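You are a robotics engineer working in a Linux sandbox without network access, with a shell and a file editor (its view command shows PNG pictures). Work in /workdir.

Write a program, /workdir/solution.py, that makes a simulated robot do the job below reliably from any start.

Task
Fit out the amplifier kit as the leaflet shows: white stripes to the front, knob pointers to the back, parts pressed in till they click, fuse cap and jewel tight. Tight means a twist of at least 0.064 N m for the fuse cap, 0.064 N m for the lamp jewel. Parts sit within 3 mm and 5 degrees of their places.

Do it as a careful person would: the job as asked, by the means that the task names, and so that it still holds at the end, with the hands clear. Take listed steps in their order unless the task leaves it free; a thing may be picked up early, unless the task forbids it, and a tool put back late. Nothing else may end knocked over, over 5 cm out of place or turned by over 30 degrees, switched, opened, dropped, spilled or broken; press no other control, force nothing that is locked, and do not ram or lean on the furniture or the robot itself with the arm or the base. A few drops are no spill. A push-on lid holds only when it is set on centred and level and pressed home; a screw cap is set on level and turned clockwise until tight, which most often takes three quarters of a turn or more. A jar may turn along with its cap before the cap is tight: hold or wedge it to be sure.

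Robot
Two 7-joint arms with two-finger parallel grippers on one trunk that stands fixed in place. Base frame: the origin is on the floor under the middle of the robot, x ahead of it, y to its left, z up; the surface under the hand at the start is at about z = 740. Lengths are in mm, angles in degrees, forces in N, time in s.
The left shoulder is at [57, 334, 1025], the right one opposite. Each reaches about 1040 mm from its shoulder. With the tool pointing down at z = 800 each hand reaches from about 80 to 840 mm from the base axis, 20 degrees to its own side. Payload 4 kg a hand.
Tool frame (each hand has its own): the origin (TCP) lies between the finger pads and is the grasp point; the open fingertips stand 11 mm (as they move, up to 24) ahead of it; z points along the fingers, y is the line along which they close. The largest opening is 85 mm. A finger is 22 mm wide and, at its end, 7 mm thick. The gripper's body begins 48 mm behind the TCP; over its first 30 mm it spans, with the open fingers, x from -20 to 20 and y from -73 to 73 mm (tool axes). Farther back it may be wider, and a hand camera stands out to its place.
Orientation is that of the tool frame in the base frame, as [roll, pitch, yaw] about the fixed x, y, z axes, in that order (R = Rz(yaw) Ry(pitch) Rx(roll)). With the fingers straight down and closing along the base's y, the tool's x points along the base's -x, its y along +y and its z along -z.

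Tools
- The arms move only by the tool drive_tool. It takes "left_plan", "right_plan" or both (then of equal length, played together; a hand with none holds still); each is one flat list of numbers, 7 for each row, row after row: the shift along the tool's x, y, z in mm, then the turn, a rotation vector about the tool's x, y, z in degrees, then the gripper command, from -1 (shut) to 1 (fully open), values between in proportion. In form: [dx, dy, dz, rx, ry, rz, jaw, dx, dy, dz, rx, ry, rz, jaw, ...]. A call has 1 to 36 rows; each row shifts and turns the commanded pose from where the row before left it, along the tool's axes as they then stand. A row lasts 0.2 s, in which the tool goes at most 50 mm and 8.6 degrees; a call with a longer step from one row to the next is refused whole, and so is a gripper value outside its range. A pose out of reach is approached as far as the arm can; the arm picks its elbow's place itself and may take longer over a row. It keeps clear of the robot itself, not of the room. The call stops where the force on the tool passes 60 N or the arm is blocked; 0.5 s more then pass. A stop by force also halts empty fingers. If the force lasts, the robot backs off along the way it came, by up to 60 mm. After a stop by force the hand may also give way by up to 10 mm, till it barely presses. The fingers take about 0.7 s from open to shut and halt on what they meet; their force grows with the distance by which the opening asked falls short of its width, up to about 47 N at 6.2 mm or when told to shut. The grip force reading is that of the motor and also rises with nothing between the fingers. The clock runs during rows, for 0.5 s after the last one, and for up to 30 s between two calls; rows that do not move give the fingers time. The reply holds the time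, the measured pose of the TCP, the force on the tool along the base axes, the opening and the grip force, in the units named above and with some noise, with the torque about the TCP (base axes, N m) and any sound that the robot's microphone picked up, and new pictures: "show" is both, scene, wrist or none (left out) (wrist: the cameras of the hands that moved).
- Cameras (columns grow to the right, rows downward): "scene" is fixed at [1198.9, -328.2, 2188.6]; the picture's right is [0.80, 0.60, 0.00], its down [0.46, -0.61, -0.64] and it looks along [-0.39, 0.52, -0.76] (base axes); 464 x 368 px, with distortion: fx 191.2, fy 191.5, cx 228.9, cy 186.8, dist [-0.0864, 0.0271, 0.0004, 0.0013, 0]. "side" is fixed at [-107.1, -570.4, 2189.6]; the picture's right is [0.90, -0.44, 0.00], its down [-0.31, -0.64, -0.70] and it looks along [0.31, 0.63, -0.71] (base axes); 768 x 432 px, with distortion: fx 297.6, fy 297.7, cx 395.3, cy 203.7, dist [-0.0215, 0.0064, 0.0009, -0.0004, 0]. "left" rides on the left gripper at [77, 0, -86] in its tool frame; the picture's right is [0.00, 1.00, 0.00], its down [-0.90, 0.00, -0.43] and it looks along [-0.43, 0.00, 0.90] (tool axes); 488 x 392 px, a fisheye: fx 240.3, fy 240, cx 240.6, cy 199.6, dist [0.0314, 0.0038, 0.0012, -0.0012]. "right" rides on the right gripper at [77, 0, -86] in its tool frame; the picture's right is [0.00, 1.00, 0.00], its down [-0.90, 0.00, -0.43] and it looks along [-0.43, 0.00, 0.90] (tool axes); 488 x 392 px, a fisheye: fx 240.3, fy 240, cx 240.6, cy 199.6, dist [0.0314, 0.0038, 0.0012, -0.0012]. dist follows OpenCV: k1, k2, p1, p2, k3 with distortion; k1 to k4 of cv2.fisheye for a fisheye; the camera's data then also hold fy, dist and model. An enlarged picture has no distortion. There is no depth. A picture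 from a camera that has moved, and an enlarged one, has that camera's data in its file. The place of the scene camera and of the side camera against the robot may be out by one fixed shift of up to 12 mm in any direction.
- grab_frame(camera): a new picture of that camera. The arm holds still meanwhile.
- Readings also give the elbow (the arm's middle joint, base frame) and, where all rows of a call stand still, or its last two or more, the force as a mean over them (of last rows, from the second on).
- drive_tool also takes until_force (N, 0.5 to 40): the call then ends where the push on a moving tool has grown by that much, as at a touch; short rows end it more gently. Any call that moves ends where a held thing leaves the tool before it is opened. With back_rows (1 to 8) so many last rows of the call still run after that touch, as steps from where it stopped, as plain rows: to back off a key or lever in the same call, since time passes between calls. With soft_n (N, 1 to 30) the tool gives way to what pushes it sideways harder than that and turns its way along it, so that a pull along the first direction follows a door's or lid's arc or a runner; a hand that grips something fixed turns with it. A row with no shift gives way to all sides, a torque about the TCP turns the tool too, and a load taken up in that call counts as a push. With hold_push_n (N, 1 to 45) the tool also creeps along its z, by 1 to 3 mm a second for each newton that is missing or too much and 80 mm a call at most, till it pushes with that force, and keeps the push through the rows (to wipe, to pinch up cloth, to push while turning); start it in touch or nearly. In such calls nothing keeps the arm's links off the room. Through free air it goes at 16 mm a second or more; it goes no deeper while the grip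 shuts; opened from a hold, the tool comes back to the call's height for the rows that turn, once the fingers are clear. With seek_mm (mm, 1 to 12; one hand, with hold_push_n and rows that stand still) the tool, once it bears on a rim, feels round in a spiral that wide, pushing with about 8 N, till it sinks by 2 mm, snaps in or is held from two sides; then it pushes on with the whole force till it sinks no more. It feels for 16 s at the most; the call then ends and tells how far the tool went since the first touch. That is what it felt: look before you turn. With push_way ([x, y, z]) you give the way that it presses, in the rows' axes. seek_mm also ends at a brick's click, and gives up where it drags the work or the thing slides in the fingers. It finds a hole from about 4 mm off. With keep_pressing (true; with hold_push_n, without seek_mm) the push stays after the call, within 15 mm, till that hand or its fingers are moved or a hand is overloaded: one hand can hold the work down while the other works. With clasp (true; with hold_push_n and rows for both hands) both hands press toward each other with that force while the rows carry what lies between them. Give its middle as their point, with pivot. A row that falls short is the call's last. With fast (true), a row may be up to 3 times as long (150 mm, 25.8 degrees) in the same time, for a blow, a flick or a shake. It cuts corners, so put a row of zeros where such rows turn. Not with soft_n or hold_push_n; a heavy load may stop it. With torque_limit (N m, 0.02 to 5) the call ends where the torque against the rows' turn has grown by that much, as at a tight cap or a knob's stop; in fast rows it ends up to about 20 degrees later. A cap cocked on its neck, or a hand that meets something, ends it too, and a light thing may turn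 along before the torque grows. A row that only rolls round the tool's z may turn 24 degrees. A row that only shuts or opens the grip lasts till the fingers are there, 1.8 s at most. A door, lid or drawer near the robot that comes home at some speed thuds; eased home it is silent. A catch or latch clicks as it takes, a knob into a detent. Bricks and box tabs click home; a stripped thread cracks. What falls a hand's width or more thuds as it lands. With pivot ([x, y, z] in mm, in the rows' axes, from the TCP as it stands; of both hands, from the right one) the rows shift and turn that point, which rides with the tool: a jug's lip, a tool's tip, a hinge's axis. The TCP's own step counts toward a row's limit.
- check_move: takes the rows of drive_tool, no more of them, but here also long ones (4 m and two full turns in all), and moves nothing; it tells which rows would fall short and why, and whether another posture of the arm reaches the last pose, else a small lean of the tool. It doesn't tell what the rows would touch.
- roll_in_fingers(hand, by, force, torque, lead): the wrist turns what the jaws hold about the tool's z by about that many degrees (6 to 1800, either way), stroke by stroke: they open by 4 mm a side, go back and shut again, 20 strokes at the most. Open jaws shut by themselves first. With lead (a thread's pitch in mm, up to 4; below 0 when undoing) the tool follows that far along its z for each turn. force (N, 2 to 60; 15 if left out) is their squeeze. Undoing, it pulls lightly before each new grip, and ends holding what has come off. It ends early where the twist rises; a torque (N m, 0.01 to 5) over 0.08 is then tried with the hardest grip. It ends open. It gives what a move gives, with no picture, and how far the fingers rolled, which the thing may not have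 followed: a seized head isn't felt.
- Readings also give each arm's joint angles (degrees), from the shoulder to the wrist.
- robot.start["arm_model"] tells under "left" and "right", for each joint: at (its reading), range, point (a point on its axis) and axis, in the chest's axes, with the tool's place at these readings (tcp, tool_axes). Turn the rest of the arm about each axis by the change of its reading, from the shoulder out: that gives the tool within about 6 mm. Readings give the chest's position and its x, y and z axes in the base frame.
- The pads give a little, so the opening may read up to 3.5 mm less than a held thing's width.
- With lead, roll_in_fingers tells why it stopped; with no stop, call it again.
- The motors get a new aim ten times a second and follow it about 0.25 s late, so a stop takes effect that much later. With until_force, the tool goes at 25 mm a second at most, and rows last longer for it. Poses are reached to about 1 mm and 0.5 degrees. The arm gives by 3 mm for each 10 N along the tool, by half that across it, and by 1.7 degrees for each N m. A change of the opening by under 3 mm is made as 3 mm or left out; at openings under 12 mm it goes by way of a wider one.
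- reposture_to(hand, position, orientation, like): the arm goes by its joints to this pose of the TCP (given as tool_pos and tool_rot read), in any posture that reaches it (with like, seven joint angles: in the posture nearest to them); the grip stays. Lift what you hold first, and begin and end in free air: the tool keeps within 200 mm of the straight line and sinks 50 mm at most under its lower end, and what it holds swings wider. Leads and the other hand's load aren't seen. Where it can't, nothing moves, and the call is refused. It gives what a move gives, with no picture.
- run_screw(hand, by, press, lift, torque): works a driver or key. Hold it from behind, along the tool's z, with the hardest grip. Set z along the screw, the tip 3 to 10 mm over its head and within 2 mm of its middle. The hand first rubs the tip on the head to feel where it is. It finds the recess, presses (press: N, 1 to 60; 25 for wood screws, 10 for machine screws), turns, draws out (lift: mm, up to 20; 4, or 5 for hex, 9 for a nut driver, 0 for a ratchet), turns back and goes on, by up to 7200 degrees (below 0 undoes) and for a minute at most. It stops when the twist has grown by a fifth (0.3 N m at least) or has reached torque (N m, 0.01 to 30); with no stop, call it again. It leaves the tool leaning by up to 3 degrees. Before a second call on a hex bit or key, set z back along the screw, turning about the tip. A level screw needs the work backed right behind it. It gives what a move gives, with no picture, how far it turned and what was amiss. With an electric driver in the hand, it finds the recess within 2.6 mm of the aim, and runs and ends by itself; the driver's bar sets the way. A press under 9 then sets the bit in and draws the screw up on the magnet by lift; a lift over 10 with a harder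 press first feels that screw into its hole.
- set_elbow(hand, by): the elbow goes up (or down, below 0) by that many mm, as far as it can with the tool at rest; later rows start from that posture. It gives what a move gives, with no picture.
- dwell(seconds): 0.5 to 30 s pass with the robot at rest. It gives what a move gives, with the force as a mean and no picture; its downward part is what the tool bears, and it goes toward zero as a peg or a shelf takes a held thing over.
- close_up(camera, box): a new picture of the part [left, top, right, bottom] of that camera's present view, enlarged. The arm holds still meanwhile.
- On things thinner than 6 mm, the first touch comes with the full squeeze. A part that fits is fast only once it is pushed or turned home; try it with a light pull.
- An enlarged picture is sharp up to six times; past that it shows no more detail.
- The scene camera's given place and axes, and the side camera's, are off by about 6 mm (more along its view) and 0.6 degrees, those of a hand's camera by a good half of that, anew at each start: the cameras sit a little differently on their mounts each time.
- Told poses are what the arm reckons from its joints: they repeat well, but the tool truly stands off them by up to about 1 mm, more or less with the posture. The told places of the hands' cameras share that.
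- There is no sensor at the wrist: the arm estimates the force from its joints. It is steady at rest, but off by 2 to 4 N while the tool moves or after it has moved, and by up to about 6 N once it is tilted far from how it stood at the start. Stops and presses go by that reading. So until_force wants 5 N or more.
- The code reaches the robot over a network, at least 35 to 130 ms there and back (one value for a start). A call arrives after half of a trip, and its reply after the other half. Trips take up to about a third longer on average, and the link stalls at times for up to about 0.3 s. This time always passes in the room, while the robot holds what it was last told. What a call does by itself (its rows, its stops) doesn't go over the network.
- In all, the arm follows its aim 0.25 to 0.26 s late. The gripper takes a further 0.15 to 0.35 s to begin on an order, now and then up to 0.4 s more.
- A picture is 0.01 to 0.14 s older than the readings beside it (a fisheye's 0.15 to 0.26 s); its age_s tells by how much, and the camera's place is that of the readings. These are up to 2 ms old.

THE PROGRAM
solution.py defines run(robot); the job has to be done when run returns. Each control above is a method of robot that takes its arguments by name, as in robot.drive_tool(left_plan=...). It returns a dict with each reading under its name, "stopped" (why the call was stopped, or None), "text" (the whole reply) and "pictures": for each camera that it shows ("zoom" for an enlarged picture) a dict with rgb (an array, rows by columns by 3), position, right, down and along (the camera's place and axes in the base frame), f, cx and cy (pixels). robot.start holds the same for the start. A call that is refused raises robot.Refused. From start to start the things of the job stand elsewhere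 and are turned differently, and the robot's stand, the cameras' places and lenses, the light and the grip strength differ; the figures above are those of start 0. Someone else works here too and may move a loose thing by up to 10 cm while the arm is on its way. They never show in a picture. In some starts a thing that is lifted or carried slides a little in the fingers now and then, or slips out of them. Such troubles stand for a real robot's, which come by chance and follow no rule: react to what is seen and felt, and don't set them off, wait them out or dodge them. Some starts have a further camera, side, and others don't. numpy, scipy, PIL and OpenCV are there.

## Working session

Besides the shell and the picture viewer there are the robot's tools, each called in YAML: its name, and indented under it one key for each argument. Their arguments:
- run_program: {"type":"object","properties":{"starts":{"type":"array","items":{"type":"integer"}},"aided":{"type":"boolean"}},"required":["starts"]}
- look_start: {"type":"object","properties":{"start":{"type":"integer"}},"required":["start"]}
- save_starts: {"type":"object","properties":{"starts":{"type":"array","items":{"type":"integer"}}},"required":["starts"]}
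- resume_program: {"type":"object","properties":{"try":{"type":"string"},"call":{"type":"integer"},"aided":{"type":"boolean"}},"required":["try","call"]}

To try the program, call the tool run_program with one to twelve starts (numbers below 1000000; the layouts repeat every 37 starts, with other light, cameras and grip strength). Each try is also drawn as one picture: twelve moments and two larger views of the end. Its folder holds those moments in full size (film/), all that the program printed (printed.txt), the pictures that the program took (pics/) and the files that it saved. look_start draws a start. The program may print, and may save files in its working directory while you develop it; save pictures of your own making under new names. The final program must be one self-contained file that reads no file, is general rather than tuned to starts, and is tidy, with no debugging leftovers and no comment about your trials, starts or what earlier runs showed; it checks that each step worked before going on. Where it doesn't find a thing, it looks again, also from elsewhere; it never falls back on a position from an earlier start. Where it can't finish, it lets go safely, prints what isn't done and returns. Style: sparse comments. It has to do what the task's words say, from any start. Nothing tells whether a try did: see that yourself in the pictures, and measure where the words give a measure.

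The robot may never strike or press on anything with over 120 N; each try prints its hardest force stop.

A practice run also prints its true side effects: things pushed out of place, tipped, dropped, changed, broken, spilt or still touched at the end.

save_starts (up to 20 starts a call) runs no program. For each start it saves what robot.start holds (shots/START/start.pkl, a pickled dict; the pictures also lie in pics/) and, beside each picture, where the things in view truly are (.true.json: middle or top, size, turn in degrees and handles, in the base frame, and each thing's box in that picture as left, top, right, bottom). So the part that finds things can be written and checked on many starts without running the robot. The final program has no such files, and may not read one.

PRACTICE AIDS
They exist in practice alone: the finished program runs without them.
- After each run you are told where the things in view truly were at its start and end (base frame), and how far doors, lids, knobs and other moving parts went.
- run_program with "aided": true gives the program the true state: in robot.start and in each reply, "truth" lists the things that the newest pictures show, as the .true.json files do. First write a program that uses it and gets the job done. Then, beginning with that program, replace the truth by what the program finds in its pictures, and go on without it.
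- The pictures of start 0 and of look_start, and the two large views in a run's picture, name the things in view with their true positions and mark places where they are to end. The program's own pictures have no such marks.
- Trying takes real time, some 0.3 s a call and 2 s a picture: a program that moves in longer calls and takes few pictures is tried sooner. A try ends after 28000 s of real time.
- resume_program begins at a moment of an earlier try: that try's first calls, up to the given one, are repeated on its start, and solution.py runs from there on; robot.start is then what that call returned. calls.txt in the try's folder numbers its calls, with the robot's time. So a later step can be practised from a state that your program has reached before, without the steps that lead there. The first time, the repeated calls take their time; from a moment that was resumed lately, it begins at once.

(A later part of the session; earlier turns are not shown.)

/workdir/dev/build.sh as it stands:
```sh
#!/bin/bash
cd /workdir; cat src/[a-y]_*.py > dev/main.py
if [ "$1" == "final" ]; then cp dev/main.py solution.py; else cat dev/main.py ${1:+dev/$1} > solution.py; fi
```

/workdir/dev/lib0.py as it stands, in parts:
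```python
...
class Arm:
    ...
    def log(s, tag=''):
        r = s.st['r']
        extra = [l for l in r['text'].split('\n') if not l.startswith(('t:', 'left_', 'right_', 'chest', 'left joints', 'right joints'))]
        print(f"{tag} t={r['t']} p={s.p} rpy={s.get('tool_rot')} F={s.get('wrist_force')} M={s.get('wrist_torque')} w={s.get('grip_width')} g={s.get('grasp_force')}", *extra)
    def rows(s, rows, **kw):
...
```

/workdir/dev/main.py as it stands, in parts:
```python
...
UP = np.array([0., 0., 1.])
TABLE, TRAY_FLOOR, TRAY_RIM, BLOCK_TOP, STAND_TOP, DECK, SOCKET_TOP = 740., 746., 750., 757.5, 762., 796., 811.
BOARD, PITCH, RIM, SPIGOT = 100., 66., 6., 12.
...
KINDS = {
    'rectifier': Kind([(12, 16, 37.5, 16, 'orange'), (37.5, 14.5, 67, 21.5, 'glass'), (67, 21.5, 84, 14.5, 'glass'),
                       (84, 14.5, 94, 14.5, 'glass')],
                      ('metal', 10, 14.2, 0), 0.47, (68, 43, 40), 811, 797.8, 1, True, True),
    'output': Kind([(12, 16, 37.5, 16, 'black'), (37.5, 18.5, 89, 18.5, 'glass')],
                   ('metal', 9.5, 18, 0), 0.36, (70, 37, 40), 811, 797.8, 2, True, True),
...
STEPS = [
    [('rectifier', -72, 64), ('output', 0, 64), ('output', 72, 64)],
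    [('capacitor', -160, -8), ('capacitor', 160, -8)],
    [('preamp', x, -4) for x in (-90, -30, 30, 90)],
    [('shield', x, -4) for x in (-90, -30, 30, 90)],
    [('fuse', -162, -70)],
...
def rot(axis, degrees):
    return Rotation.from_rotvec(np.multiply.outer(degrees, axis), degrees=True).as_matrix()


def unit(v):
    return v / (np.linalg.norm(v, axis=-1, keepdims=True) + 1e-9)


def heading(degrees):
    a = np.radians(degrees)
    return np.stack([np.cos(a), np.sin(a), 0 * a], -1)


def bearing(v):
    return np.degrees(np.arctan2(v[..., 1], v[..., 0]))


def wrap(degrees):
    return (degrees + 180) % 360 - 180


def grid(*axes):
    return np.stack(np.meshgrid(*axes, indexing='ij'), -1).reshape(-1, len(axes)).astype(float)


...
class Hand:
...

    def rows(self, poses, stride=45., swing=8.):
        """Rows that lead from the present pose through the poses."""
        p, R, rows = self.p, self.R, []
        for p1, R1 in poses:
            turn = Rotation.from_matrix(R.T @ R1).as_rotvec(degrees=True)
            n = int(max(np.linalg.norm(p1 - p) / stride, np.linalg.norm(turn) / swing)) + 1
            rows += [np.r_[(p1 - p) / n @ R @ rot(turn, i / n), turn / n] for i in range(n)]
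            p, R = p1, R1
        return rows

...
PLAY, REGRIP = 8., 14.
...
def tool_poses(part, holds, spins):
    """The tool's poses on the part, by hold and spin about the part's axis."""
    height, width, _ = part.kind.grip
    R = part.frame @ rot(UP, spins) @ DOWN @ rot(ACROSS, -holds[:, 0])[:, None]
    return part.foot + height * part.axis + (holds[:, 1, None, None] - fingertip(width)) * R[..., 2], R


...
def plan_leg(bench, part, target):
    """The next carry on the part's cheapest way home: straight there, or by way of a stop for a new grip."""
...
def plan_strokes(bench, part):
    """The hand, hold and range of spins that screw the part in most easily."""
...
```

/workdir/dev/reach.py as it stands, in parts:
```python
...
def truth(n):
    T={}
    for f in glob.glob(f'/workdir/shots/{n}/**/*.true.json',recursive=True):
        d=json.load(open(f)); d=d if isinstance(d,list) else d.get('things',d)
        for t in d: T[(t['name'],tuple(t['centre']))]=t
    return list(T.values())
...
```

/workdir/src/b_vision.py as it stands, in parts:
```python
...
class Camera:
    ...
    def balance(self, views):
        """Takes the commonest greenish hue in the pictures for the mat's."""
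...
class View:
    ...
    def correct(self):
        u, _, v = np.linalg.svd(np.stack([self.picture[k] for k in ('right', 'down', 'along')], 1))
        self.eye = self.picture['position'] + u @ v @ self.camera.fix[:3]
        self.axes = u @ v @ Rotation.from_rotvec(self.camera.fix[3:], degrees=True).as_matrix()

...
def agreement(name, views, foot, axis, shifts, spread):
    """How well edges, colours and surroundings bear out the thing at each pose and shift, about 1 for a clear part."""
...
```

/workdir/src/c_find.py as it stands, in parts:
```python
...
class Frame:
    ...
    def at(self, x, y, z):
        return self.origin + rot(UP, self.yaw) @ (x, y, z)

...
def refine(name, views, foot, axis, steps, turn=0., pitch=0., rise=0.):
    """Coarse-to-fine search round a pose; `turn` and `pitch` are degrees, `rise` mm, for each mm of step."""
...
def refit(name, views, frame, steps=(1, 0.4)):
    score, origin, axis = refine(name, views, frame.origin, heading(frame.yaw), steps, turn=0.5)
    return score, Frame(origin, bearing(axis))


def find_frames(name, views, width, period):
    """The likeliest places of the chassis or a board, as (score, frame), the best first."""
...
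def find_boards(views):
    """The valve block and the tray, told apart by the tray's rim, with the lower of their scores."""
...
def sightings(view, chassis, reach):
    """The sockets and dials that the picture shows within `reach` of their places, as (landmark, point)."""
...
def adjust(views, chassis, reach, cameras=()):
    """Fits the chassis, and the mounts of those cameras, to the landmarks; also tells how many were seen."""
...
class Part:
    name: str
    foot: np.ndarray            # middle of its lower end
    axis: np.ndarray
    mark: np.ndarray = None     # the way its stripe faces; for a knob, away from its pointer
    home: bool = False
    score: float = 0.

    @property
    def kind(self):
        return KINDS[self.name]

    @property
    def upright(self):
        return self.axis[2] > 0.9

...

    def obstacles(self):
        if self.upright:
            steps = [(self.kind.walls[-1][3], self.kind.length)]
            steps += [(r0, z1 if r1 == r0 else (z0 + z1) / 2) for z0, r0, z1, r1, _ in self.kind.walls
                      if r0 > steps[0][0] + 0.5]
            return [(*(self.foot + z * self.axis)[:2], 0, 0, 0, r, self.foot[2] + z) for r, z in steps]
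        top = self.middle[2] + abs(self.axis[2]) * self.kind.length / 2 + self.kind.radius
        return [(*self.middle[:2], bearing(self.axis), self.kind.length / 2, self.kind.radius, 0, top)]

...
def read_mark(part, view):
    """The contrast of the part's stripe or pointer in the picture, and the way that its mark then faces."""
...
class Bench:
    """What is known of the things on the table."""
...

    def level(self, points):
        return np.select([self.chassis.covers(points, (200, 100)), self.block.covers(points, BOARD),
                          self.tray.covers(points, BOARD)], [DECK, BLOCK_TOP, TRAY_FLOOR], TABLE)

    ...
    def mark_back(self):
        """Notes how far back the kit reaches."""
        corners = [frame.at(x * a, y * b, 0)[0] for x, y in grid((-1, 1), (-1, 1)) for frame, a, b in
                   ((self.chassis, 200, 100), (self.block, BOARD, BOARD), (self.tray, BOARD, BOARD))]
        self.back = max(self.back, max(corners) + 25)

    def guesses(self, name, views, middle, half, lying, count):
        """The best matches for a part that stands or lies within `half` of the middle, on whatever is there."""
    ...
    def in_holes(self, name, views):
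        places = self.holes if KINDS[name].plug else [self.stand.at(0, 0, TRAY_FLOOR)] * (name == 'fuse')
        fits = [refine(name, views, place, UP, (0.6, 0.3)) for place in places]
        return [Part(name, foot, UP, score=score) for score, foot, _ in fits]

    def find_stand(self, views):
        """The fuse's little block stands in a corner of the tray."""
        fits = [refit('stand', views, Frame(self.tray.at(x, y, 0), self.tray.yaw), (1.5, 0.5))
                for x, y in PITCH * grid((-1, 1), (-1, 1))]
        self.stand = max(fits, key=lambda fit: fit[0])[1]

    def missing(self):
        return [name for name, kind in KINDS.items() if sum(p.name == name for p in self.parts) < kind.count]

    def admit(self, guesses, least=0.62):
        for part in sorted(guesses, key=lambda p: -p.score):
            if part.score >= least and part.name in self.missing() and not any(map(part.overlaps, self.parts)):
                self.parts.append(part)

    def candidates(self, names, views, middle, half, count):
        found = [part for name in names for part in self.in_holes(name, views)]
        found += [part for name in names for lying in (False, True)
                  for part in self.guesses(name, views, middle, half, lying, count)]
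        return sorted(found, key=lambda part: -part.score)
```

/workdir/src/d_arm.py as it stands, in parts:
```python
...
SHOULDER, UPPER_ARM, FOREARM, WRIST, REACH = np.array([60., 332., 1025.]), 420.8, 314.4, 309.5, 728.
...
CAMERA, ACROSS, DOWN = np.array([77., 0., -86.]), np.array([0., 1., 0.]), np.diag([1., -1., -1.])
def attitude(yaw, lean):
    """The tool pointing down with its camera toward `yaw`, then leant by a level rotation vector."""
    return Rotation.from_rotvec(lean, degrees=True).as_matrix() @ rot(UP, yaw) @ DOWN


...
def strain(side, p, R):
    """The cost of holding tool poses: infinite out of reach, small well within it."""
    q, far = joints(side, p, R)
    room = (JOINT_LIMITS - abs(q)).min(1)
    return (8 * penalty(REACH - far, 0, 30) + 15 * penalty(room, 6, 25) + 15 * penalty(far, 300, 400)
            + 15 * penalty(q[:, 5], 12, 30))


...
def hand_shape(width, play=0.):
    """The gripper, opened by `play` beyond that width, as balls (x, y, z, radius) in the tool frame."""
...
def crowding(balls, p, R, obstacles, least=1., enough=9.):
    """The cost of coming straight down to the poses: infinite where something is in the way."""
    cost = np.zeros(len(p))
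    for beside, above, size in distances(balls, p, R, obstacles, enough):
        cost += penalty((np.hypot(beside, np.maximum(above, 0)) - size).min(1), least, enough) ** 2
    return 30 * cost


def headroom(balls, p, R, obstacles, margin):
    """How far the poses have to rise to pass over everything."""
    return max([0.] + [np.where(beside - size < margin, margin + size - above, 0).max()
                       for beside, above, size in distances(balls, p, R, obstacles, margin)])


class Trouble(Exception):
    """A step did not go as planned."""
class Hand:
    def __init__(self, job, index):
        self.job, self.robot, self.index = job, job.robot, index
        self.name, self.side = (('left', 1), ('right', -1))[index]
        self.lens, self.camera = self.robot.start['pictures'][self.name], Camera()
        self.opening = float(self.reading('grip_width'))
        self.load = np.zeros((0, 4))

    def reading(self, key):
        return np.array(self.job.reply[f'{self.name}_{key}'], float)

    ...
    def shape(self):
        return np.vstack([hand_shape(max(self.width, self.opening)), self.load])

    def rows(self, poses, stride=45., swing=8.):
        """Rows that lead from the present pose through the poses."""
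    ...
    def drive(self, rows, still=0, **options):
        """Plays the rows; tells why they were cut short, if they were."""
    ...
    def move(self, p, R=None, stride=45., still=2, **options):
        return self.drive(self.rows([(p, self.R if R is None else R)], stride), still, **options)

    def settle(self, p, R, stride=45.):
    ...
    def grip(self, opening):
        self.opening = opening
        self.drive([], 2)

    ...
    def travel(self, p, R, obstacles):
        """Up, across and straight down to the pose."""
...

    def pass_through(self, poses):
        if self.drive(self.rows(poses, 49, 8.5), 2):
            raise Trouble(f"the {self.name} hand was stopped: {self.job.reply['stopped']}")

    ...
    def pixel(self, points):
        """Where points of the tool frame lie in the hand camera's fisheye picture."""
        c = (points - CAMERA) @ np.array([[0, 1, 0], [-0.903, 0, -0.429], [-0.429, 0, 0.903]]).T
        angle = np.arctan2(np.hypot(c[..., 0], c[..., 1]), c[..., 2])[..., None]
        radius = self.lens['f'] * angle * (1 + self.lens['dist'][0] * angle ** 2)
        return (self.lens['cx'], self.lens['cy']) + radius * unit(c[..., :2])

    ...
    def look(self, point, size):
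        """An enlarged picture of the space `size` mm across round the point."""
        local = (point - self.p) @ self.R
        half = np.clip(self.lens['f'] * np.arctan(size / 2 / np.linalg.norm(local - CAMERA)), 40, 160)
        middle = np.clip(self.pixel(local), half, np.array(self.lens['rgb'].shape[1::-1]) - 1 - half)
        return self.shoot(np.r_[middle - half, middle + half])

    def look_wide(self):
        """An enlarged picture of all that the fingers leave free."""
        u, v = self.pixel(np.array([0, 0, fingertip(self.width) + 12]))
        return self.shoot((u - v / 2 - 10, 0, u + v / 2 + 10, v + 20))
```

```bash
cd /workdir; python - <<'E'
s=open('src/c_find.py').read()
s=s.replace('''    home: bool = False
    score: float = 0.
''','''    home: tuple = None          # the place on the chassis at which it sits
    score: float = 0.
''')
s=s.replace('''    def obstacles(self):
        if self.upright:''','''    def moved(self, p, R):
        return replace(self, foot=p + R @ self.foot, axis=R @ self.axis, mark=R @ self.frame[:, 0])

    def obstacles(self):
        if self.upright:''')
s=s.replace('''    def level(self, points):''','''    def target(self, place):
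        name, x, y = place
        return Part(name, self.chassis.at(x, y, KINDS[name].seat), UP, heading(self.chassis.yaw - 90), place)

    def level(self, points):''')
s=s.replace('''        self.back = max(self.back, max(corners) + 25)
''','''        ends = [max(part.foot[0], 2 * part.middle[0] - part.foot[0]) + part.kind.radius for part in self.parts]
        self.back = max(self.back, max(corners) + 25, *np.add(ends, 5))
''')
open('src/c_find.py','w').write(s)

s=open('src/d_arm.py').read()
s=s.replace('''        self.load = np.zeros((0, 4))
''','''        self.held = None            # the part between the fingers, in the tool frame
''')
s=s.replace('''        return np.vstack([hand_shape(max(self.width, self.opening)), self.load])
''','''        balls = hand_shape(max(self.width, self.opening))
        if self.held:
            radius, length = self.held.kind.radius, self.held.kind.length
            centres = self.held.foot + np.linspace(0.6 * radius, length - 0.6 * radius, 8)[:, None] * self.held.axis
            balls = np.vstack([balls, np.c_[centres, np.full(8, radius)]])
        return balls

    @property
    def carried(self):
        return self.held.moved(self.p, self.R)

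    def pose_for(self, goal):
        """The tool pose that brings the held part there."""
        R = goal.frame @ self.held.frame.T
        return goal.foot - R @ self.held.foot, R
''')
open('src/d_arm.py','w').write(s)
E
cat > src/f_eyes.py <<'E'


# ---------------------------------------------------------------- looking round

class Station:
    """The robot at its bench, and what it has seen there."""

    def __init__(self, robot):
        self.robot, self.reply, self.heard = robot, robot.start, ''
        self.hands, self.bench = [Hand(self, 0), Hand(self, 1)], Bench()
        self.dice = np.random.default_rng(0)

    def note(self, reply):
        self.reply = reply
        self.heard += str(reply.get('heard') or '')

    def go(self, hand, p, R):
        self.park(self.hands[1 - hand.index])
        hand.travel(p, R, self.bench.obstacles())

    def park(self, hand):
        p = np.array([380., 460. * hand.side, 1010.])
        if np.linalg.norm(hand.p - p) > 20:
            hand.travel(p, attitude(90. * hand.side, np.zeros(3)), self.bench.obstacles())

    def face(self, point, azimuth, slant, distance, hands=None, yaw=None, part=None):
        """Brings a camera to where it sees the point from about that side, slant and distance; returns its hand."""
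        n, obstacles, best = 1500, self.bench.obstacles(), (np.inf,)
        for spread in (1, 2.5, 4):
            miss = self.dice.normal(size=(n, 6)) * spread
            away = rot(UP, azimuth + 15 * miss[:, 0]) @ rot(ACROSS, slant + 6 * miss[:, 1]) @ UP
            eye = point + away * distance * np.exp(0.12 * miss[:, 2:3])
            turn = self.dice.uniform(0, 360, n) if yaw is None else yaw + 15 * miss[:, 3]
            R = attitude(turn, np.c_[12 * miss[:, 4:], np.zeros(n)])
            p = eye - R @ CAMERA
            aside = self.hands[0].pixel(((point - p)[:, None] @ R)[:, 0]) - (240, 135)
            cost = (miss[:, :3] ** 2).sum(1) + 0.3 * (miss[:, 3:] ** 2).sum(1) + ((aside / (60, 45)) ** 2).sum(1)
            keep = np.argsort(cost)[:400]
            p, R, away, cost = p[keep], R[keep], away[keep], cost[keep]
            if part:
                sight = (point + away[:, None] * np.arange(part.kind.radius, 150, 6)[:, None]).reshape(-1, 3)
                hidden = crowding(np.zeros((1, 4)), sight, np.eye(3), self.bench.obstacles(part), 0.5, 14)
                cost += np.minimum(hidden.reshape(len(p), -1).max(1), 30) / 2
            for hand in hands or self.hands:
                total = (cost + 0.5 * strain(hand.side, p, R) + crowding(hand.shape, p, R, obstacles, 15, 30)
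                         + np.linalg.norm(p - hand.p, axis=1) / 200 + np.linalg.norm(R - hand.R, axis=(1, 2)))
                k = total.argmin()
                best = min(best, (total[k], hand, p[k], R[k]), key=lambda option: option[0])
            if best[0] < 15 * spread:
                break
        if not np.isfinite(best[0]):
            raise Trouble('no camera gets a view of the place')
        self.go(*best[1:])
        return best[1]

    def sweep(self):
        """Wide pictures of the whole table."""
        views = []
        for hand in self.hands:
            views += [self.face(np.array([x, y * hand.side, TABLE]), 180, slant, 350, [hand]).look_wide() for x, y, slant
                      in ((470, 500, 3), (700, 500, 18), (700, 290, 18), (470, 290, 3), (470, 80, 3), (700, 80, 18))]
            hand.camera.balance(views[-6:])
        return views

    def find_chassis(self, views):
        fits = [adjust(views, frame, 10) for _, frame in find_frames('chassis', views, 320, 360)[:4]]
        chassis, count = max(fits, key=lambda fit: fit[1])
        if count >= 8:
            self.bench.chassis = chassis
        return count >= 8

    def survey(self):
        """Finds the chassis, the boards and the parts, and learns how the cameras are mounted."""
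        bench = self.bench
        for _ in range(3):
            wide = self.sweep()
            score, block, tray = find_boards(wide)
            if self.find_chassis(wide) and score > 0.6:
                break
        else:
            raise Trouble('the kit was not found')
        bench.block, bench.tray = block, tray
        bench.mark_back()
        bench.parts = [Part('rectifier', frame.at(x, y, TRAY_FLOOR), UP)
                       for frame in (block, tray) for x, y in PITCH * grid((-1, 0, 1), (-1, 0, 1))]
        sockets, near = [], {}
        for hand in self.hands[::-1]:
            sockets += self.study_chassis(hand)
            frame = max((block, tray), key=lambda frame: frame.origin[1] * hand.side)
            middle = frame.at(0, 0, 770)
            near[frame is tray] = [self.face(middle, side, 22, 270, [hand]).look(middle, 270) for side in (140, 220)]
        for reach in (8, 3):
            bench.chassis, _ = adjust(wide + sockets, bench.chassis, reach, [hand.camera for hand in self.hands])
        for view in near[0] + near[1]:
            view.correct()

        bench.block, bench.tray, bench.parts = refit('block', near[0], block)[1], refit('tray', near[1], tray)[1], []
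        bench.find_stand(near[1])
        bench.admit([part for name in KINDS if KINDS[name].plug for part in bench.in_holes(name, near[0])]
                    + bench.in_holes('fuse', near[1]))
        bench.admit([part for name in bench.missing() if not KINDS[name].plug
                     for part in bench.guesses(name, near[1], bench.tray.origin, 96, False, 6)], 0.72)
        self.search(wide + near[0] + near[1])

    def study_chassis(self, hand):
        """Pictures of the sockets with the hand turned three ways, which shows how its camera is mounted."""
        near = min((self.bench.chassis.at(x, 0, SOCKET_TOP) for x in (-60, 0, 60)),
                   key=lambda point: np.linalg.norm(point - SHOULDER * (1, hand.side, 1)))
        return [self.face(near, 180 if k == 0 else yaw, slant, distance, [hand], yaw).look(near, 220)
                for k, (yaw, slant, distance) in enumerate(((150 * hand.side, 20, 260), (60 * hand.side, 8, 190),
                                                            (-70 * hand.side, 8, 190)))]

    def search(self, views, middle=np.array([600., 0., 0.]), half=(288, 608)):
        """Takes a close look at whatever in the pictures resembles a part that is not accounted for."""
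        bench, tried = self.bench, []
        for guess in bench.candidates(bench.missing(), views, middle, half, 5):
            known = any(map(guess.overlaps, bench.parts + [other for other in tried if other.name == guess.name]))
            if guess.name in bench.missing() and guess.score > 0.33 and not known and len(tried) < 12:
                tried.append(guess)
                bench.admit([self.examine(guess)])
        bench.mark_back()

    def examine(self, part):
        """The part's pose from two close pictures, with its score; of one that lies, both ways round are tried."""
        if part.upright:
            sides = (140, 220)
        else:
            sides = sorted(bearing(part.axis) + np.array([25, 155, 205, 335]), key=lambda side: heading(side)[0])[:2]
        size = part.kind.length + 60
        views = [self.face(part.middle, side, 32, 230, part=part).look(part.middle, size) for side in sides]
        poses = [(part.foot, part.axis)] + [(2 * part.middle - part.foot, -part.axis)] * (not part.upright)
        fits = [refine(part.name, views, foot, axis, (3, 1.5, 0.6, 0.3), 2.5 * (not part.upright),
                       2.5 * (not part.upright), 1) for foot, axis in poses]
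        score, foot, axis = max(fits, key=lambda fit: fit[0])
        return Part(part.name, foot, axis, score=score)

    def look_for(self, name, near):
        """Searches round the point for a part that has gone, then the whole table."""
        near = near * (1, 1, 0) + TABLE * UP
        views = [self.face(near, side, 15, 310).look(near, 380) for side in (120, 240)]
        self.search(views, near, 144)
        if name in self.bench.missing():
            self.search(self.sweep())

    def find_mark(self, part):
        """Looks at an upright part from the side, and from other sides till its stripe shows."""
        base = part.foot + 20 * UP
        first = 180 if part.mark is None else bearing(part.mark)
        for turn in (0, 60, -60, 120, -120, 180):
            view = self.face(base, first + turn, 38, 210, part=part).look(part.middle, part.kind.length + 30)
            if not self.place_by(part, [view], 1.5):
                return False
            contrast, mark = read_mark(part, view)
            if contrast > 0.25:
                part.mark = mark
                if abs(wrap(bearing(mark) - bearing(view.eye - base))) < 52:
                    return True
        return part.mark is not None

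    def place_by(self, part, views, step):
        """Corrects the part's pose by the pictures, if they show it."""
        lying = not part.upright
        score, foot, axis = refine(part.name, views, part.foot, part.axis, (step, 0.6, 0.3, 0.12), 2 * lying)
        if score > 0.5:
            part.foot, part.axis = foot, axis
        return score > 0.5
E
cat > src/g_job.py <<'E'


# ---------------------------------------------------------------- the job

class Job(Station):
    def fit(self, place):
        """Brings a part to that place and makes it fast; tells whether that worked."""
        name, bench, troubles = place[0], self.bench, 0
        for _ in range(12):
            try:
                if not any(part.home == place for part in bench.parts):
                    self.carry(*self.choose(bench.target(place)))
                for part in bench.parts:
                    if part.home == place:
                        if name in ('cap', 'jewel'):
                            self.screw(part)
                        return True
            except Trouble as trouble:
                print(f'{name}: {trouble}')
                self.recover()
                troubles += 1
                if troubles == 6:
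                    break
        return False

    def choose(self, target):
        """The loose part that is most easily brought to the target, and its next carry."""
        bench, name = self.bench, target.name
        if name in bench.missing():
            self.look_for(name, self.last_seen.get(name, bench.chassis.origin))
        loose = [part for part in bench.parts if part.name == name and not part.home]
        if not loose:
            raise Trouble('none is to be seen')
        part = min(loose, key=lambda part: (not part.upright, -part.foot[0] // 30, abs(part.foot[1])))
        if part.upright and part.kind.keyed and not self.find_mark(part):
            self.lose(part, 'it is not where it was')
        leg = plan_leg(bench, part, target)
        if not np.isfinite(leg.cost):
            raise Trouble('no grip reaches it')
        return part, leg

    def lose(self, part, why):
        if part in self.bench.parts:
            self.bench.parts.remove(part)
        self.last_seen[part.name] = part.middle
        raise Trouble(why)

    def hover(self, hand, p, R):
        """Goes to just above the pose, clear of everything."""
        self.go(hand, p + UP * headroom(hand.shape, p[None], R[None], self.bench.obstacles(), 14), R)

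    def carry(self, part, leg):
        hand = self.hands[leg.hand]
        self.take(hand, part, leg.hold, leg.spin)
        self.bench.parts.remove(part)
        self.put(hand, leg.goal)

    def reach_for(self, hand, part, hold, spin):
        """Brings the open fingers down round the part."""
        def pose():
            return [x[0, 0] for x in tool_poses(part, hold[None], [spin])]
        hand.opening, was = part.kind.grip[1] + PLAY, part.foot
        self.hover(hand, *pose())
        view = hand.look(part.middle, part.kind.length + 40)
        if not self.place_by(part, [view], 1.2) or np.linalg.norm(part.foot - was) > 5:
            self.lose(part, 'it is not where it was')
        if part.name == 'knob':
            part.mark = read_mark(part, view)[1]
        p, R = pose()
        hand.settle(np.r_[p[:2], hand.p[2]], R)
        if hand.move(p, R, until_force=8) and np.linalg.norm(hand.p - p) > 1.5:
            self.lose(part, 'the fingers met something on the way down')

    def take(self, hand, part, hold, spin):
        self.reach_for(hand, part, hold, spin)
        held = part.moved(-hand.p @ hand.R, hand.R.T)
        hand.grip(0)
        if abs(hand.width - part.kind.grip[1] + 0.5) > 3:
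            self.lose(part, 'the fingers did not close on it')
        hand.held = replace(held, foot=held.foot * (1, 0, 1), axis=unit(held.axis * (1, 0, 1)))

    def put(self, hand, goal):
        kind = goal.kind
        self.hover(hand, *hand.pose_for(goal))
        self.check_hold(hand)
        if goal.home:
            goal = self.aim(hand, goal)
        for attempt in range(4):
            p, R = hand.pose_for(goal)
            above = np.r_[p[:2], hand.p[2]]
            hand.settle(above, R)
            if self.insert(hand, goal):
                break
            hand.move(above, R, stride=10)
            self.check_hold(hand)
        else:
            raise Trouble('it does not go in')
        self.release(hand)
        self.bench.parts.append(goal)

    def check_hold(self, hand):
        """Sees whether the part has slid in the fingers."""
        part = hand.carried
        view = hand.look(part.middle, part.kind.length + 40)
        slides = np.arange(-16, 6, 0.25)
        scores = agreement(part.name, [view], part.foot[None], part.axis[None], np.outer(slides, part.axis), 0.6)[0]
        slide = slides[(scores - 0.003 * abs(slides)).argmax()]
        hand.held = replace(hand.held, foot=hand.held.foot + slide * hand.held.axis)

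    def aim(self, hand, goal):
        """The goal, corrected by the sockets and dials that this hand's camera sees round it."""
        seen = sightings(hand.look(goal.foot, 240), self.bench.chassis, 4)
        if not seen:
            return goal
        misses = np.array([point - self.bench.chassis.at(*mark) for mark, point in seen])
        weights = np.array([1 / (1 + (np.linalg.norm(point - goal.foot) / 60) ** 2) for _, point in seen])
        return replace(goal, foot=goal.foot + weights @ misses / (weights.sum() + 0.1))

    def push(self, hand, force, **options):
        hand.drive([], 8, hold_push_n=force, push_way=(-UP @ hand.R).tolist(), **options)

    def insert(self, hand, goal):
        """Lets the held part down into its place and presses it home; tells whether it got there."""
        def gap():
            return hand.carried.foot[2] - goal.foot[2]
        kind, (p, R) = goal.kind, hand.pose_for(goal)
        depth = kind.rim - kind.seat if goal.home else 12 if kind.plug or goal.name == 'fuse' else 0
        self.heard = ''
        if not hand.move(p + (depth + 5) * UP, R, still=0, until_force=8):
            hand.move(p - 2 * UP, R, stride=2.5, until_force=8)
        if not goal.upright or not depth:
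            return abs(gap()) < 4
        if gap() > 0.4 * depth or goal.home and goal.name in ('cap', 'jewel') and gap() > 1:
            self.push(hand, 10, seek_mm=3)
        if gap() > 0.4 * depth + 1:
            return False
        if not goal.home or goal.name in ('fuse', 'cap', 'jewel'):
            return True
        for force in (25, 35, 45, 45):
            if 'snap' not in self.heard:
                self.push(hand, force)
        return 'snap' in self.heard

    def release(self, hand):
        hand.grip(hand.width + PLAY)
        hand.held = None

    def screw(self, part):
        """Turns the part clockwise, stroke by stroke, till it resists."""
        index, hold, spin, sweep = plan_strokes(self.bench, part)
        hand, width = self.hands[index], part.kind.grip[1]
        self.reach_for(hand, part, hold, spin)
        poses = list(zip(*(x[0] for x in tool_poses(part, hold[None], np.linspace(spin, spin - sweep, 7)))))

        def twist(poses):
            twists = []
            for pose in poses:
                hand.pass_through([pose], 0)
                twists.append(hand.reading('wrist_torque')[2])
            return np.array(twists)
        free, tight = [], 0
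        for stroke in range(int(1800 / sweep)):
            hand.grip(0)
            if abs(hand.width - width + 0.5) > 3:
                self.lose(part, 'the fingers did not close on it')
            forth = twist(poses[1:])
            hand.grip(width + PLAY)
            back = twist(poses[-2::-1])
            self.log('stroke', part.name, stroke * sweep, forth, back)
            tight = tight + 1 if forth.mean() - back.mean() > 0.11 else 0
            if tight == 3:
                return
        raise Trouble('it does not come tight')

    def recover(self):
        for hand in self.hands:
            if hand.held and hand.width < hand.held.kind.grip[1] - 3.5:
                self.last_seen[hand.held.name] = hand.carried.middle
                hand.held = None
            if hand.held:
                raise SystemExit('still held')
            if hand.opening == 0:
                hand.grip(hand.width + PLAY)

    def log(self, *args):
        pass


def run(robot):
    job = Job(robot)
    job.last_seen = {}
    job.survey()
    undone = [place for step in STEPS for place in step if not job.fit(place)]
    for hand in job.hands:
        job.park(hand)
    print('not done:', undone)
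E
python - <<'E'
s=open('/workdir/src/d_arm.py').read()
s=s.replace('''    def pass_through(self, poses):
        if self.drive(self.rows(poses, 49, 8.5), 2):''','''    def pass_through(self, poses, still=2):
        if self.drive(self.rows(poses, 49, 8.5), still):''')
open('/workdir/src/d_arm.py','w').write(s)
E
```

```text
(no output)
```

```bash
cd /workdir; python - <<'E'
s=open('src/d_arm.py').read()
s=s.replace('''    def rows(self, poses, stride=45., swing=8.):
        """Rows that lead from the present pose through the poses."""
        p, R, rows = self.p, self.R, []
''','''    def rows(self, poses, stride=45., swing=8., start=None):
        """Rows that lead from the start, or the present pose, through the poses."""
        (p, R), rows = start or (self.p, self.R), []
''')
s=s.replace('''    def pass_through(self, poses, still=2):
        if self.drive(self.rows(poses, 49, 8.5), still):''','''    def pass_through(self, poses, still=2, start=None):
        if self.drive(self.rows(poses, 49, 8.5, start), still):''')
open('src/d_arm.py','w').write(s)
s=open('src/g_job.py').read()
s=s.replace('''            for pose in poses:
                hand.pass_through([pose], 0)
                twists.append(hand.reading('wrist_torque')[2])
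''','''            for start, end in zip(poses, poses[1:]):
                hand.pass_through([end], 0, start)
                lever = np.cross(hand.p - part.foot, hand.reading('wrist_force')) / 1000
                twists.append((hand.reading('wrist_torque') + lever)[2])
''').replace("twist(poses[1:])","twist(poses)").replace("twist(poses[-2::-1])","twist(poses[::-1])")
open('src/g_job.py','w').write(s)
E
cat > dev/h_log.py <<'E'

import pickle, time, traceback, functools
np.set_printoptions(precision=2, suppress=True, linewidth=250)
NM={'rectifier valve':'rectifier','output valve':'output','plug-in capacitor':'capacitor','preamp valve':'preamp','valve shield':'shield','mains fuse':'fuse','control knob':'knob','fuse cap':'cap','lamp jewel':'jewel'}
class D: calls=0; truth=[]; job=None; f=None; ev=None; t=0; t0=time.time(); depth=0; views=[]
def L(*a):
    if D.f is None: D.f=open('log.txt','w')
    print(f'{D.calls:4d} {D.t:6.1f}',*a,file=D.f,flush=True)
def EV(kind,**k):
    if D.ev is None: D.ev=open('events.pkl','wb')
    pickle.dump(dict(kind=kind,call=D.calls,truth=D.truth,**k),D.ev); D.ev.flush()
def vpack(v): return dict(picture={k:x for k,x in v.picture.items()},fix=v.camera.fix.copy(),cast=v.camera.cast.copy())
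def ppack(p): return None if p is None else (p.name,p.foot,p.axis,p.mark,p.home)
class Proxy:
    def __init__(s,r): s.r=r; s.start=r.start; s.Refused=r.Refused
    def __getattr__(s,n):
        def call(**k):
            D.calls+=1; r=getattr(s.r,n)(**k); D.t=r.get('t',D.t)
            if n=='close_up': D.truth=r.get('truth',[])
            if n=='reposture_to': L('   reposture',k['hand'],np.array(k['position']))
            if n=='drive_tool' and (r['stopped'] or r.get('heard') or 'hold_push_n' in k):
                h='left' if 'left_plan' in k else 'right'
                L('   drive',{a:b for a,b in k.items() if 'plan' not in a and a!='push_way'},np.array(r[h+'_tool_pos']),'F',np.array(r[h+'_wrist_force']),'w',r[h+'_grip_width'],r.get('heard') or '',(r['stopped'] or '')[:90])
            return r
        return call
def vs(p):
    c=[(np.linalg.norm(np.array(t['centre'])-p.middle),i) for i,t in enumerate(D.truth) if NM.get(t['name'])==p.name]
    if not c: return 'no truth'
    t=D.truth[min(c)[1]]
    m='' if p.mark is None or not p.kind.keyed or not p.upright else f" dyaw {wrap(bearing(p.mark)-t['yaw']+90):.0f}"
    return f"err {p.middle-t['centre']} tilt {t['tilt']}/{np.degrees(np.arccos(np.clip(p.axis[2],-1,1))):.0f}{m}"
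def after(cls,name):
    def deco(g):
        f=getattr(cls,name)
        @functools.wraps(f)
        def w(*a,**k):
            n=len(D.views); r=f(*a,**k); g(r,D.views[n:],*a,**k); return r
        setattr(cls,name,w)
    return deco
_shoot=Hand.shoot
def shoot(self,box):
    v=_shoot(self,box); D.views.append(v); return v
Hand.shoot=shoot
_pr=print
def log(self,*a): L(*a)
Job.log=log
@after(Station,'survey')
def _(r,V,st):
    b=st.bench; L('survey',b.chassis,'missing',b.missing(),' '.join(f"{p.name[:3]}{'' if p.upright else '_L'}:{p.score:.2f}" for p in b.parts),'back',b.back,[h.camera.fix for h in st.hands],round(time.time()-D.t0))
    EV('survey',views=[vpack(v) for v in V],parts=[ppack(p) for p in b.parts],frames=[(f.origin,f.yaw) for f in (b.chassis,b.block,b.tray,b.stand)])
@after(Station,'examine')
def _(r,V,st,p): L(' examine',p.name,f'{p.score:.2f}->{r.score:.2f}',r.middle,r.axis,vs(r)); EV('examine',views=[vpack(v) for v in V],guess=ppack(p),part=ppack(r))
@after(Station,'find_mark')
def _(r,V,st,p): L(' mark',p.name,r,len(V),f'{read_mark(p,V[-1])[0]:.2f}',vs(p)); EV('mark',views=[vpack(v) for v in V],part=ppack(p))
@after(Station,'place_by')
def _(r,V,st,p,views,step):
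    L('  place',p.name,r,f'{agreement(p.name,views,p.foot[None],p.axis[None],np.zeros((1,3)),0.12)[0,0]:.2f}',p.middle,vs(p)); EV('place',views=[vpack(v) for v in views],part=ppack(p),ok=r)
@after(Job,'choose')
def _(r,V,st,t): p,l=r; L('LEG',t.home,'LR'[l.hand],l.hold,'spin',l.spin,f'cost {l.cost:.0f}','home' if l.goal.home else ('stop',l.goal.foot,l.goal.axis))
@after(Job,'take')
def _(r,V,st,h,p,*a):
    c=h.carried; v=h.look(c.middle,c.kind.length+40); L('  took w',h.width,'F',h.reading('wrist_force'),vs(c)); EV('took',views=[vpack(v)],held=ppack(h.held),p=h.p,R=h.R,w=h.width)
_ch=Job.check_hold
def ch(st,h):
    was=h.held; n=len(D.views); r=_ch(st,h); L('  hold w',h.width,'moved',h.held.foot-was.foot,'nominal',vs(was.moved(h.p,h.R)),'| now',vs(h.carried)); EV('hold',views=[vpack(v) for v in D.views[n:]],held=ppack(was),p=h.p,R=h.R,w=h.width); return r
Job.check_hold=ch
@after(Job,'aim')
def _(r,V,st,h,g): L('  aim',r.foot-g.foot,len(sightings(V[-1],st.bench.chassis,4))); EV('aim',views=[vpack(v) for v in V],goal=ppack(g))
@after(Job,'insert')
def _(r,V,st,h,g): L('  insert',r,'off',h.carried.foot-g.foot,st.heard)
@after(Job,'put')
def _(r,V,st,h,g):
    st.hover(h,h.p,h.R); v=h.look(g.middle,g.kind.length+40); L('  put',g.name,vs(g),round(time.time()-D.t0)); EV('put',views=[vpack(v)],goal=ppack(g))
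_rec=Job.recover
def rec(st):
    L('TROUBLE',traceback.format_exc().strip().split('\n')[-1]); _rec(st)
Job.recover=rec
_run=run
def run(robot):
    try: _run(Proxy(robot))
    except BaseException: L(traceback.format_exc()); print(traceback.format_exc()[-300:])
    L('end',round(time.time()-D.t0))
E
dev/build.sh h_log.py; python -c "import ast;ast.parse(open('solution.py').read())"; python -m pyflakes dev/main.py 2>&1 | head
```

```text
python3.13: No module named pyflakes
```

run_program:
  starts: [16,30,1]
  aided: true

```text
start 16: the program did not end by itself; ended at 750 s after 521 calls; force stops 0; side effects: none; picture: runs/025_start16/film.png
truly, at the start (base frame, mm): amplifier chassis middle [546.0, -9.0, 799.0], turned -90.0 degrees; mains fuse middle [543.0, -290.0, 762.0], turned -90.0 degrees; output valve middle [661.0, 380.0, 795.0], turned -70.0 degrees; output valve middle [660.0, 248.0, 795.0], turned -125.0 degrees; rectifier valve middle [661.0, 314.0, 797.0], turned -40.0 degrees; plug-in capacitor middle [595.0, 380.0, 782.0], turned -105.0 degrees; plug-in capacitor middle [594.0, 248.0, 782.0], turned -60.0 degrees; preamp valve middle [595.0, 314.0, 781.0], turned -140.0 degrees; preamp valve middle [529.0, 381.0, 781.0], turned -80.0 degrees; preamp valve middle [529.0, 315.0, 781.0], turned -50.0 degrees; preamp valve middle [528.0, 249.0, 781.0], turned -115.0 degrees; valve shield middle [675.0, -291.0, 786.0], turned -90.0 degrees; valve shield middle [675.0, -357.0, 786.0], turned -90.0 degrees; valve shield middle [674.0, -423.0, 786.0], turned -90.0 degrees; valve shield middle [608.0, -423.0, 786.0], turned -90.0 degrees; control knob middle [611.0, -287.0, 755.0], turned -65.0 degrees
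truly, at the end (base frame, mm): amplifier chassis middle [546.0, -9.0, 799.0], turned -90.0 degrees; mains fuse middle [543.0, -290.0, 762.0], turned -90.0 degrees; output valve middle [611.0, -81.0, 847.0], turned -89.0 degrees; output valve middle [610.0, -9.0, 847.0], turned -93.0 degrees; rectifier valve middle [610.0, 63.0, 850.0], turned -91.0 degrees; plug-in capacitor middle [539.0, -169.0, 835.0], turned -90.0 degrees; plug-in capacitor middle [538.0, 151.0, 835.0], turned -90.0 degrees; preamp valve middle [542.0, 81.0, 834.0], turned -91.0 degrees; preamp valve middle [529.0, 381.0, 781.0], turned -80.0 degrees; preamp valve middle [528.0, 315.0, 781.0], turned -50.0 degrees; preamp valve middle [542.0, 21.0, 834.0], turned -90.0 degrees; valve shield middle [675.0, -291.0, 786.0], turned -90.0 degrees; valve shield middle [675.0, -357.0, 786.0], turned -90.0 degrees; valve shield middle [674.0, -423.0, 786.0], turned -90.0 degrees; valve shield middle [608.0, -423.0, 786.0], turned -90.0 degrees; control knob middle [611.0, -287.0, 755.0], turned -65.0 degrees

start 30: the program ran to its end; ended at 1683 s after 1101 calls; force stops 0; side effects: va jewel0 is still touched; picture: runs/025_start30/film.png
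truly, at the start (base frame, mm): amplifier chassis middle [514.0, -9.0, 799.0], turned -93.0 degrees; mains fuse middle [572.0, -269.0, 762.0], turned -94.0 degrees; output valve middle [662.0, 389.0, 795.0], turned -68.0 degrees; output valve middle [666.0, 257.0, 795.0], turned -123.0 degrees; rectifier valve middle [664.0, 323.0, 797.0], turned -38.0 degrees; plug-in capacitor middle [596.0, 386.0, 782.0], turned -103.0 degrees; plug-in capacitor middle [600.0, 255.0, 782.0], turned -58.0 degrees; preamp valve middle [598.0, 320.0, 781.0], turned -138.0 degrees; preamp valve middle [530.0, 384.0, 781.0], turned -78.0 degrees; preamp valve middle [532.0, 318.0, 781.0], turned -48.0 degrees; preamp valve middle [534.0, 252.0, 781.0], turned -113.0 degrees; valve shield middle [704.0, -279.0, 786.0], turned -94.0 degrees; valve shield middle [698.0, -345.0, 786.0], turned -94.0 degrees; valve shield middle [693.0, -411.0, 786.0], turned -94.0 degrees; valve shield middle [627.0, -406.0, 786.0], turned -94.0 degrees; control knob middle [640.0, -270.0, 755.0], turned -69.0 degrees
truly, at the end (base frame, mm): amplifier chassis middle [505.0, -4.0, 799.0], turned -96.0 degrees; mains fuse middle [572.0, -269.0, 762.0], turned -94.0 degrees; output valve middle [562.0, -82.0, 847.0], turned -105.0 degrees; output valve middle [569.0, -10.0, 847.0], turned -96.0 degrees; rectifier valve middle [576.0, 61.0, 850.0], turned -96.0 degrees; plug-in capacitor middle [481.0, -163.0, 835.0], turned -96.0 degrees; plug-in capacitor middle [513.0, 156.0, 835.0], turned -95.0 degrees; preamp valve middle [510.0, 86.0, 834.0], turned -96.0 degrees; preamp valve middle [492.0, -93.0, 834.0], turned -95.0 degrees; preamp valve middle [498.0, -34.0, 834.0], turned -92.0 degrees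; preamp valve middle [504.0, 26.0, 834.0], turned -96.0 degrees; valve shield middle [510.0, 86.0, 836.0], turned 168.0 degrees; valve shield middle [504.0, 26.0, 836.0], turned 79.0 degrees; valve shield middle [498.0, -34.0, 836.0], turned 141.0 degrees; valve shield middle [492.0, -93.0, 836.0], turned 78.0 degrees; control knob middle [640.0, -270.0, 755.0], turned -69.0 degrees
output: it is not where it was
fuse: no grip reaches it
fuse: no grip reaches it
fuse: no grip reaches it
fuse: no grip reaches it
fuse: no grip reaches it
fuse: no grip reaches it
jewel: it is not where it was
jewel: the left hand was stopped: stopped in row 5 (left hand): the arm was blocked; the commanded pose is now the measured one
~~~~~~~^^
  File "solution.py", line 1471, in rec
    L('TROUBLE',traceback.format_exc().strip().split('\n')[-1]); _rec(st)
                                                                 ~~~~^^^^
  File "solution.py", line 1380, in recover
    raise SystemExit('still held')
SystemExit: still held

start 1: the program ran to its end; ended at 2239 s after 1495 calls; force stops 0; side effects: none; picture: runs/025_start1/film.png
truly, at the start (base frame, mm): amplifier chassis middle [604.0, 70.0, 799.0], turned -92.0 degrees; mains fuse middle [594.0, -189.0, 762.0], turned -90.0 degrees; output valve middle [726.0, 481.0, 795.0], turned -70.0 degrees; output valve middle [726.0, 349.0, 795.0], turned -125.0 degrees; rectifier valve middle [726.0, 415.0, 797.0], turned -40.0 degrees; plug-in capacitor middle [660.0, 481.0, 782.0], turned -105.0 degrees; plug-in capacitor middle [660.0, 349.0, 782.0], turned -60.0 degrees; preamp valve middle [660.0, 415.0, 781.0], turned -140.0 degrees; preamp valve middle [540.0, 552.0, 754.0], turned -140.0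 degrees; preamp valve middle [594.0, 415.0, 781.0], turned -50.0 degrees; preamp valve middle [594.0, 349.0, 781.0], turned -115.0 degrees; valve shield middle [726.0, -189.0, 786.0], turned -90.0 degrees; valve shield middle [726.0, -255.0, 786.0], turned -90.0 degrees; valve shield middle [726.0, -321.0, 786.0], turned -90.0 degrees; valve shield middle [660.0, -321.0, 786.0], turned -90.0 degrees; control knob middle [662.0, -185.0, 755.0], turned -65.0 degrees
truly, at the end (base frame, mm): amplifier chassis middle [604.0, 70.0, 799.0], turned -92.0 degrees; mains fuse middle [540.0, 235.0, 812.0], turned 141.0 degrees; output valve middle [665.0, -5.0, 847.0], turned -91.0 degrees; output valve middle [668.0, 67.0, 847.0], turned -94.0 degrees; rectifier valve middle [671.0, 139.0, 850.0], turned -92.0 degrees; plug-in capacitor middle [590.0, -90.0, 835.0], turned -92.0 degrees; plug-in capacitor middle [602.0, 230.0, 835.0], turned -91.0 degrees; preamp valve middle [603.0, 160.0, 834.0], turned -94.0 degrees; preamp valve middle [597.0, -20.0, 833.0], turned -96.0 degrees; preamp valve middle [599.0, 40.0, 834.0], turned -90.0 degrees; preamp valve middle [601.0, 100.0, 833.0], turned -93.0 degrees; valve shield middle [603.0, 160.0, 836.0], turned -137.0 degrees; valve shield middle [601.0, 100.0, 836.0], turned -152.0 degrees; valve shield middle [599.0, 40.0, 836.0], turned 120.0 degrees; valve shield middle [597.0, -20.0, 836.0], turned 142.0 degrees; control knob middle [541.0, 162.0, 807.0], turned -91.0 degrees
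preamp: the fingers did not close on it
knob: it is not where it was
knob: it is not where it was
knob: it is not where it was
knob: it is not where it was
not done: []
```

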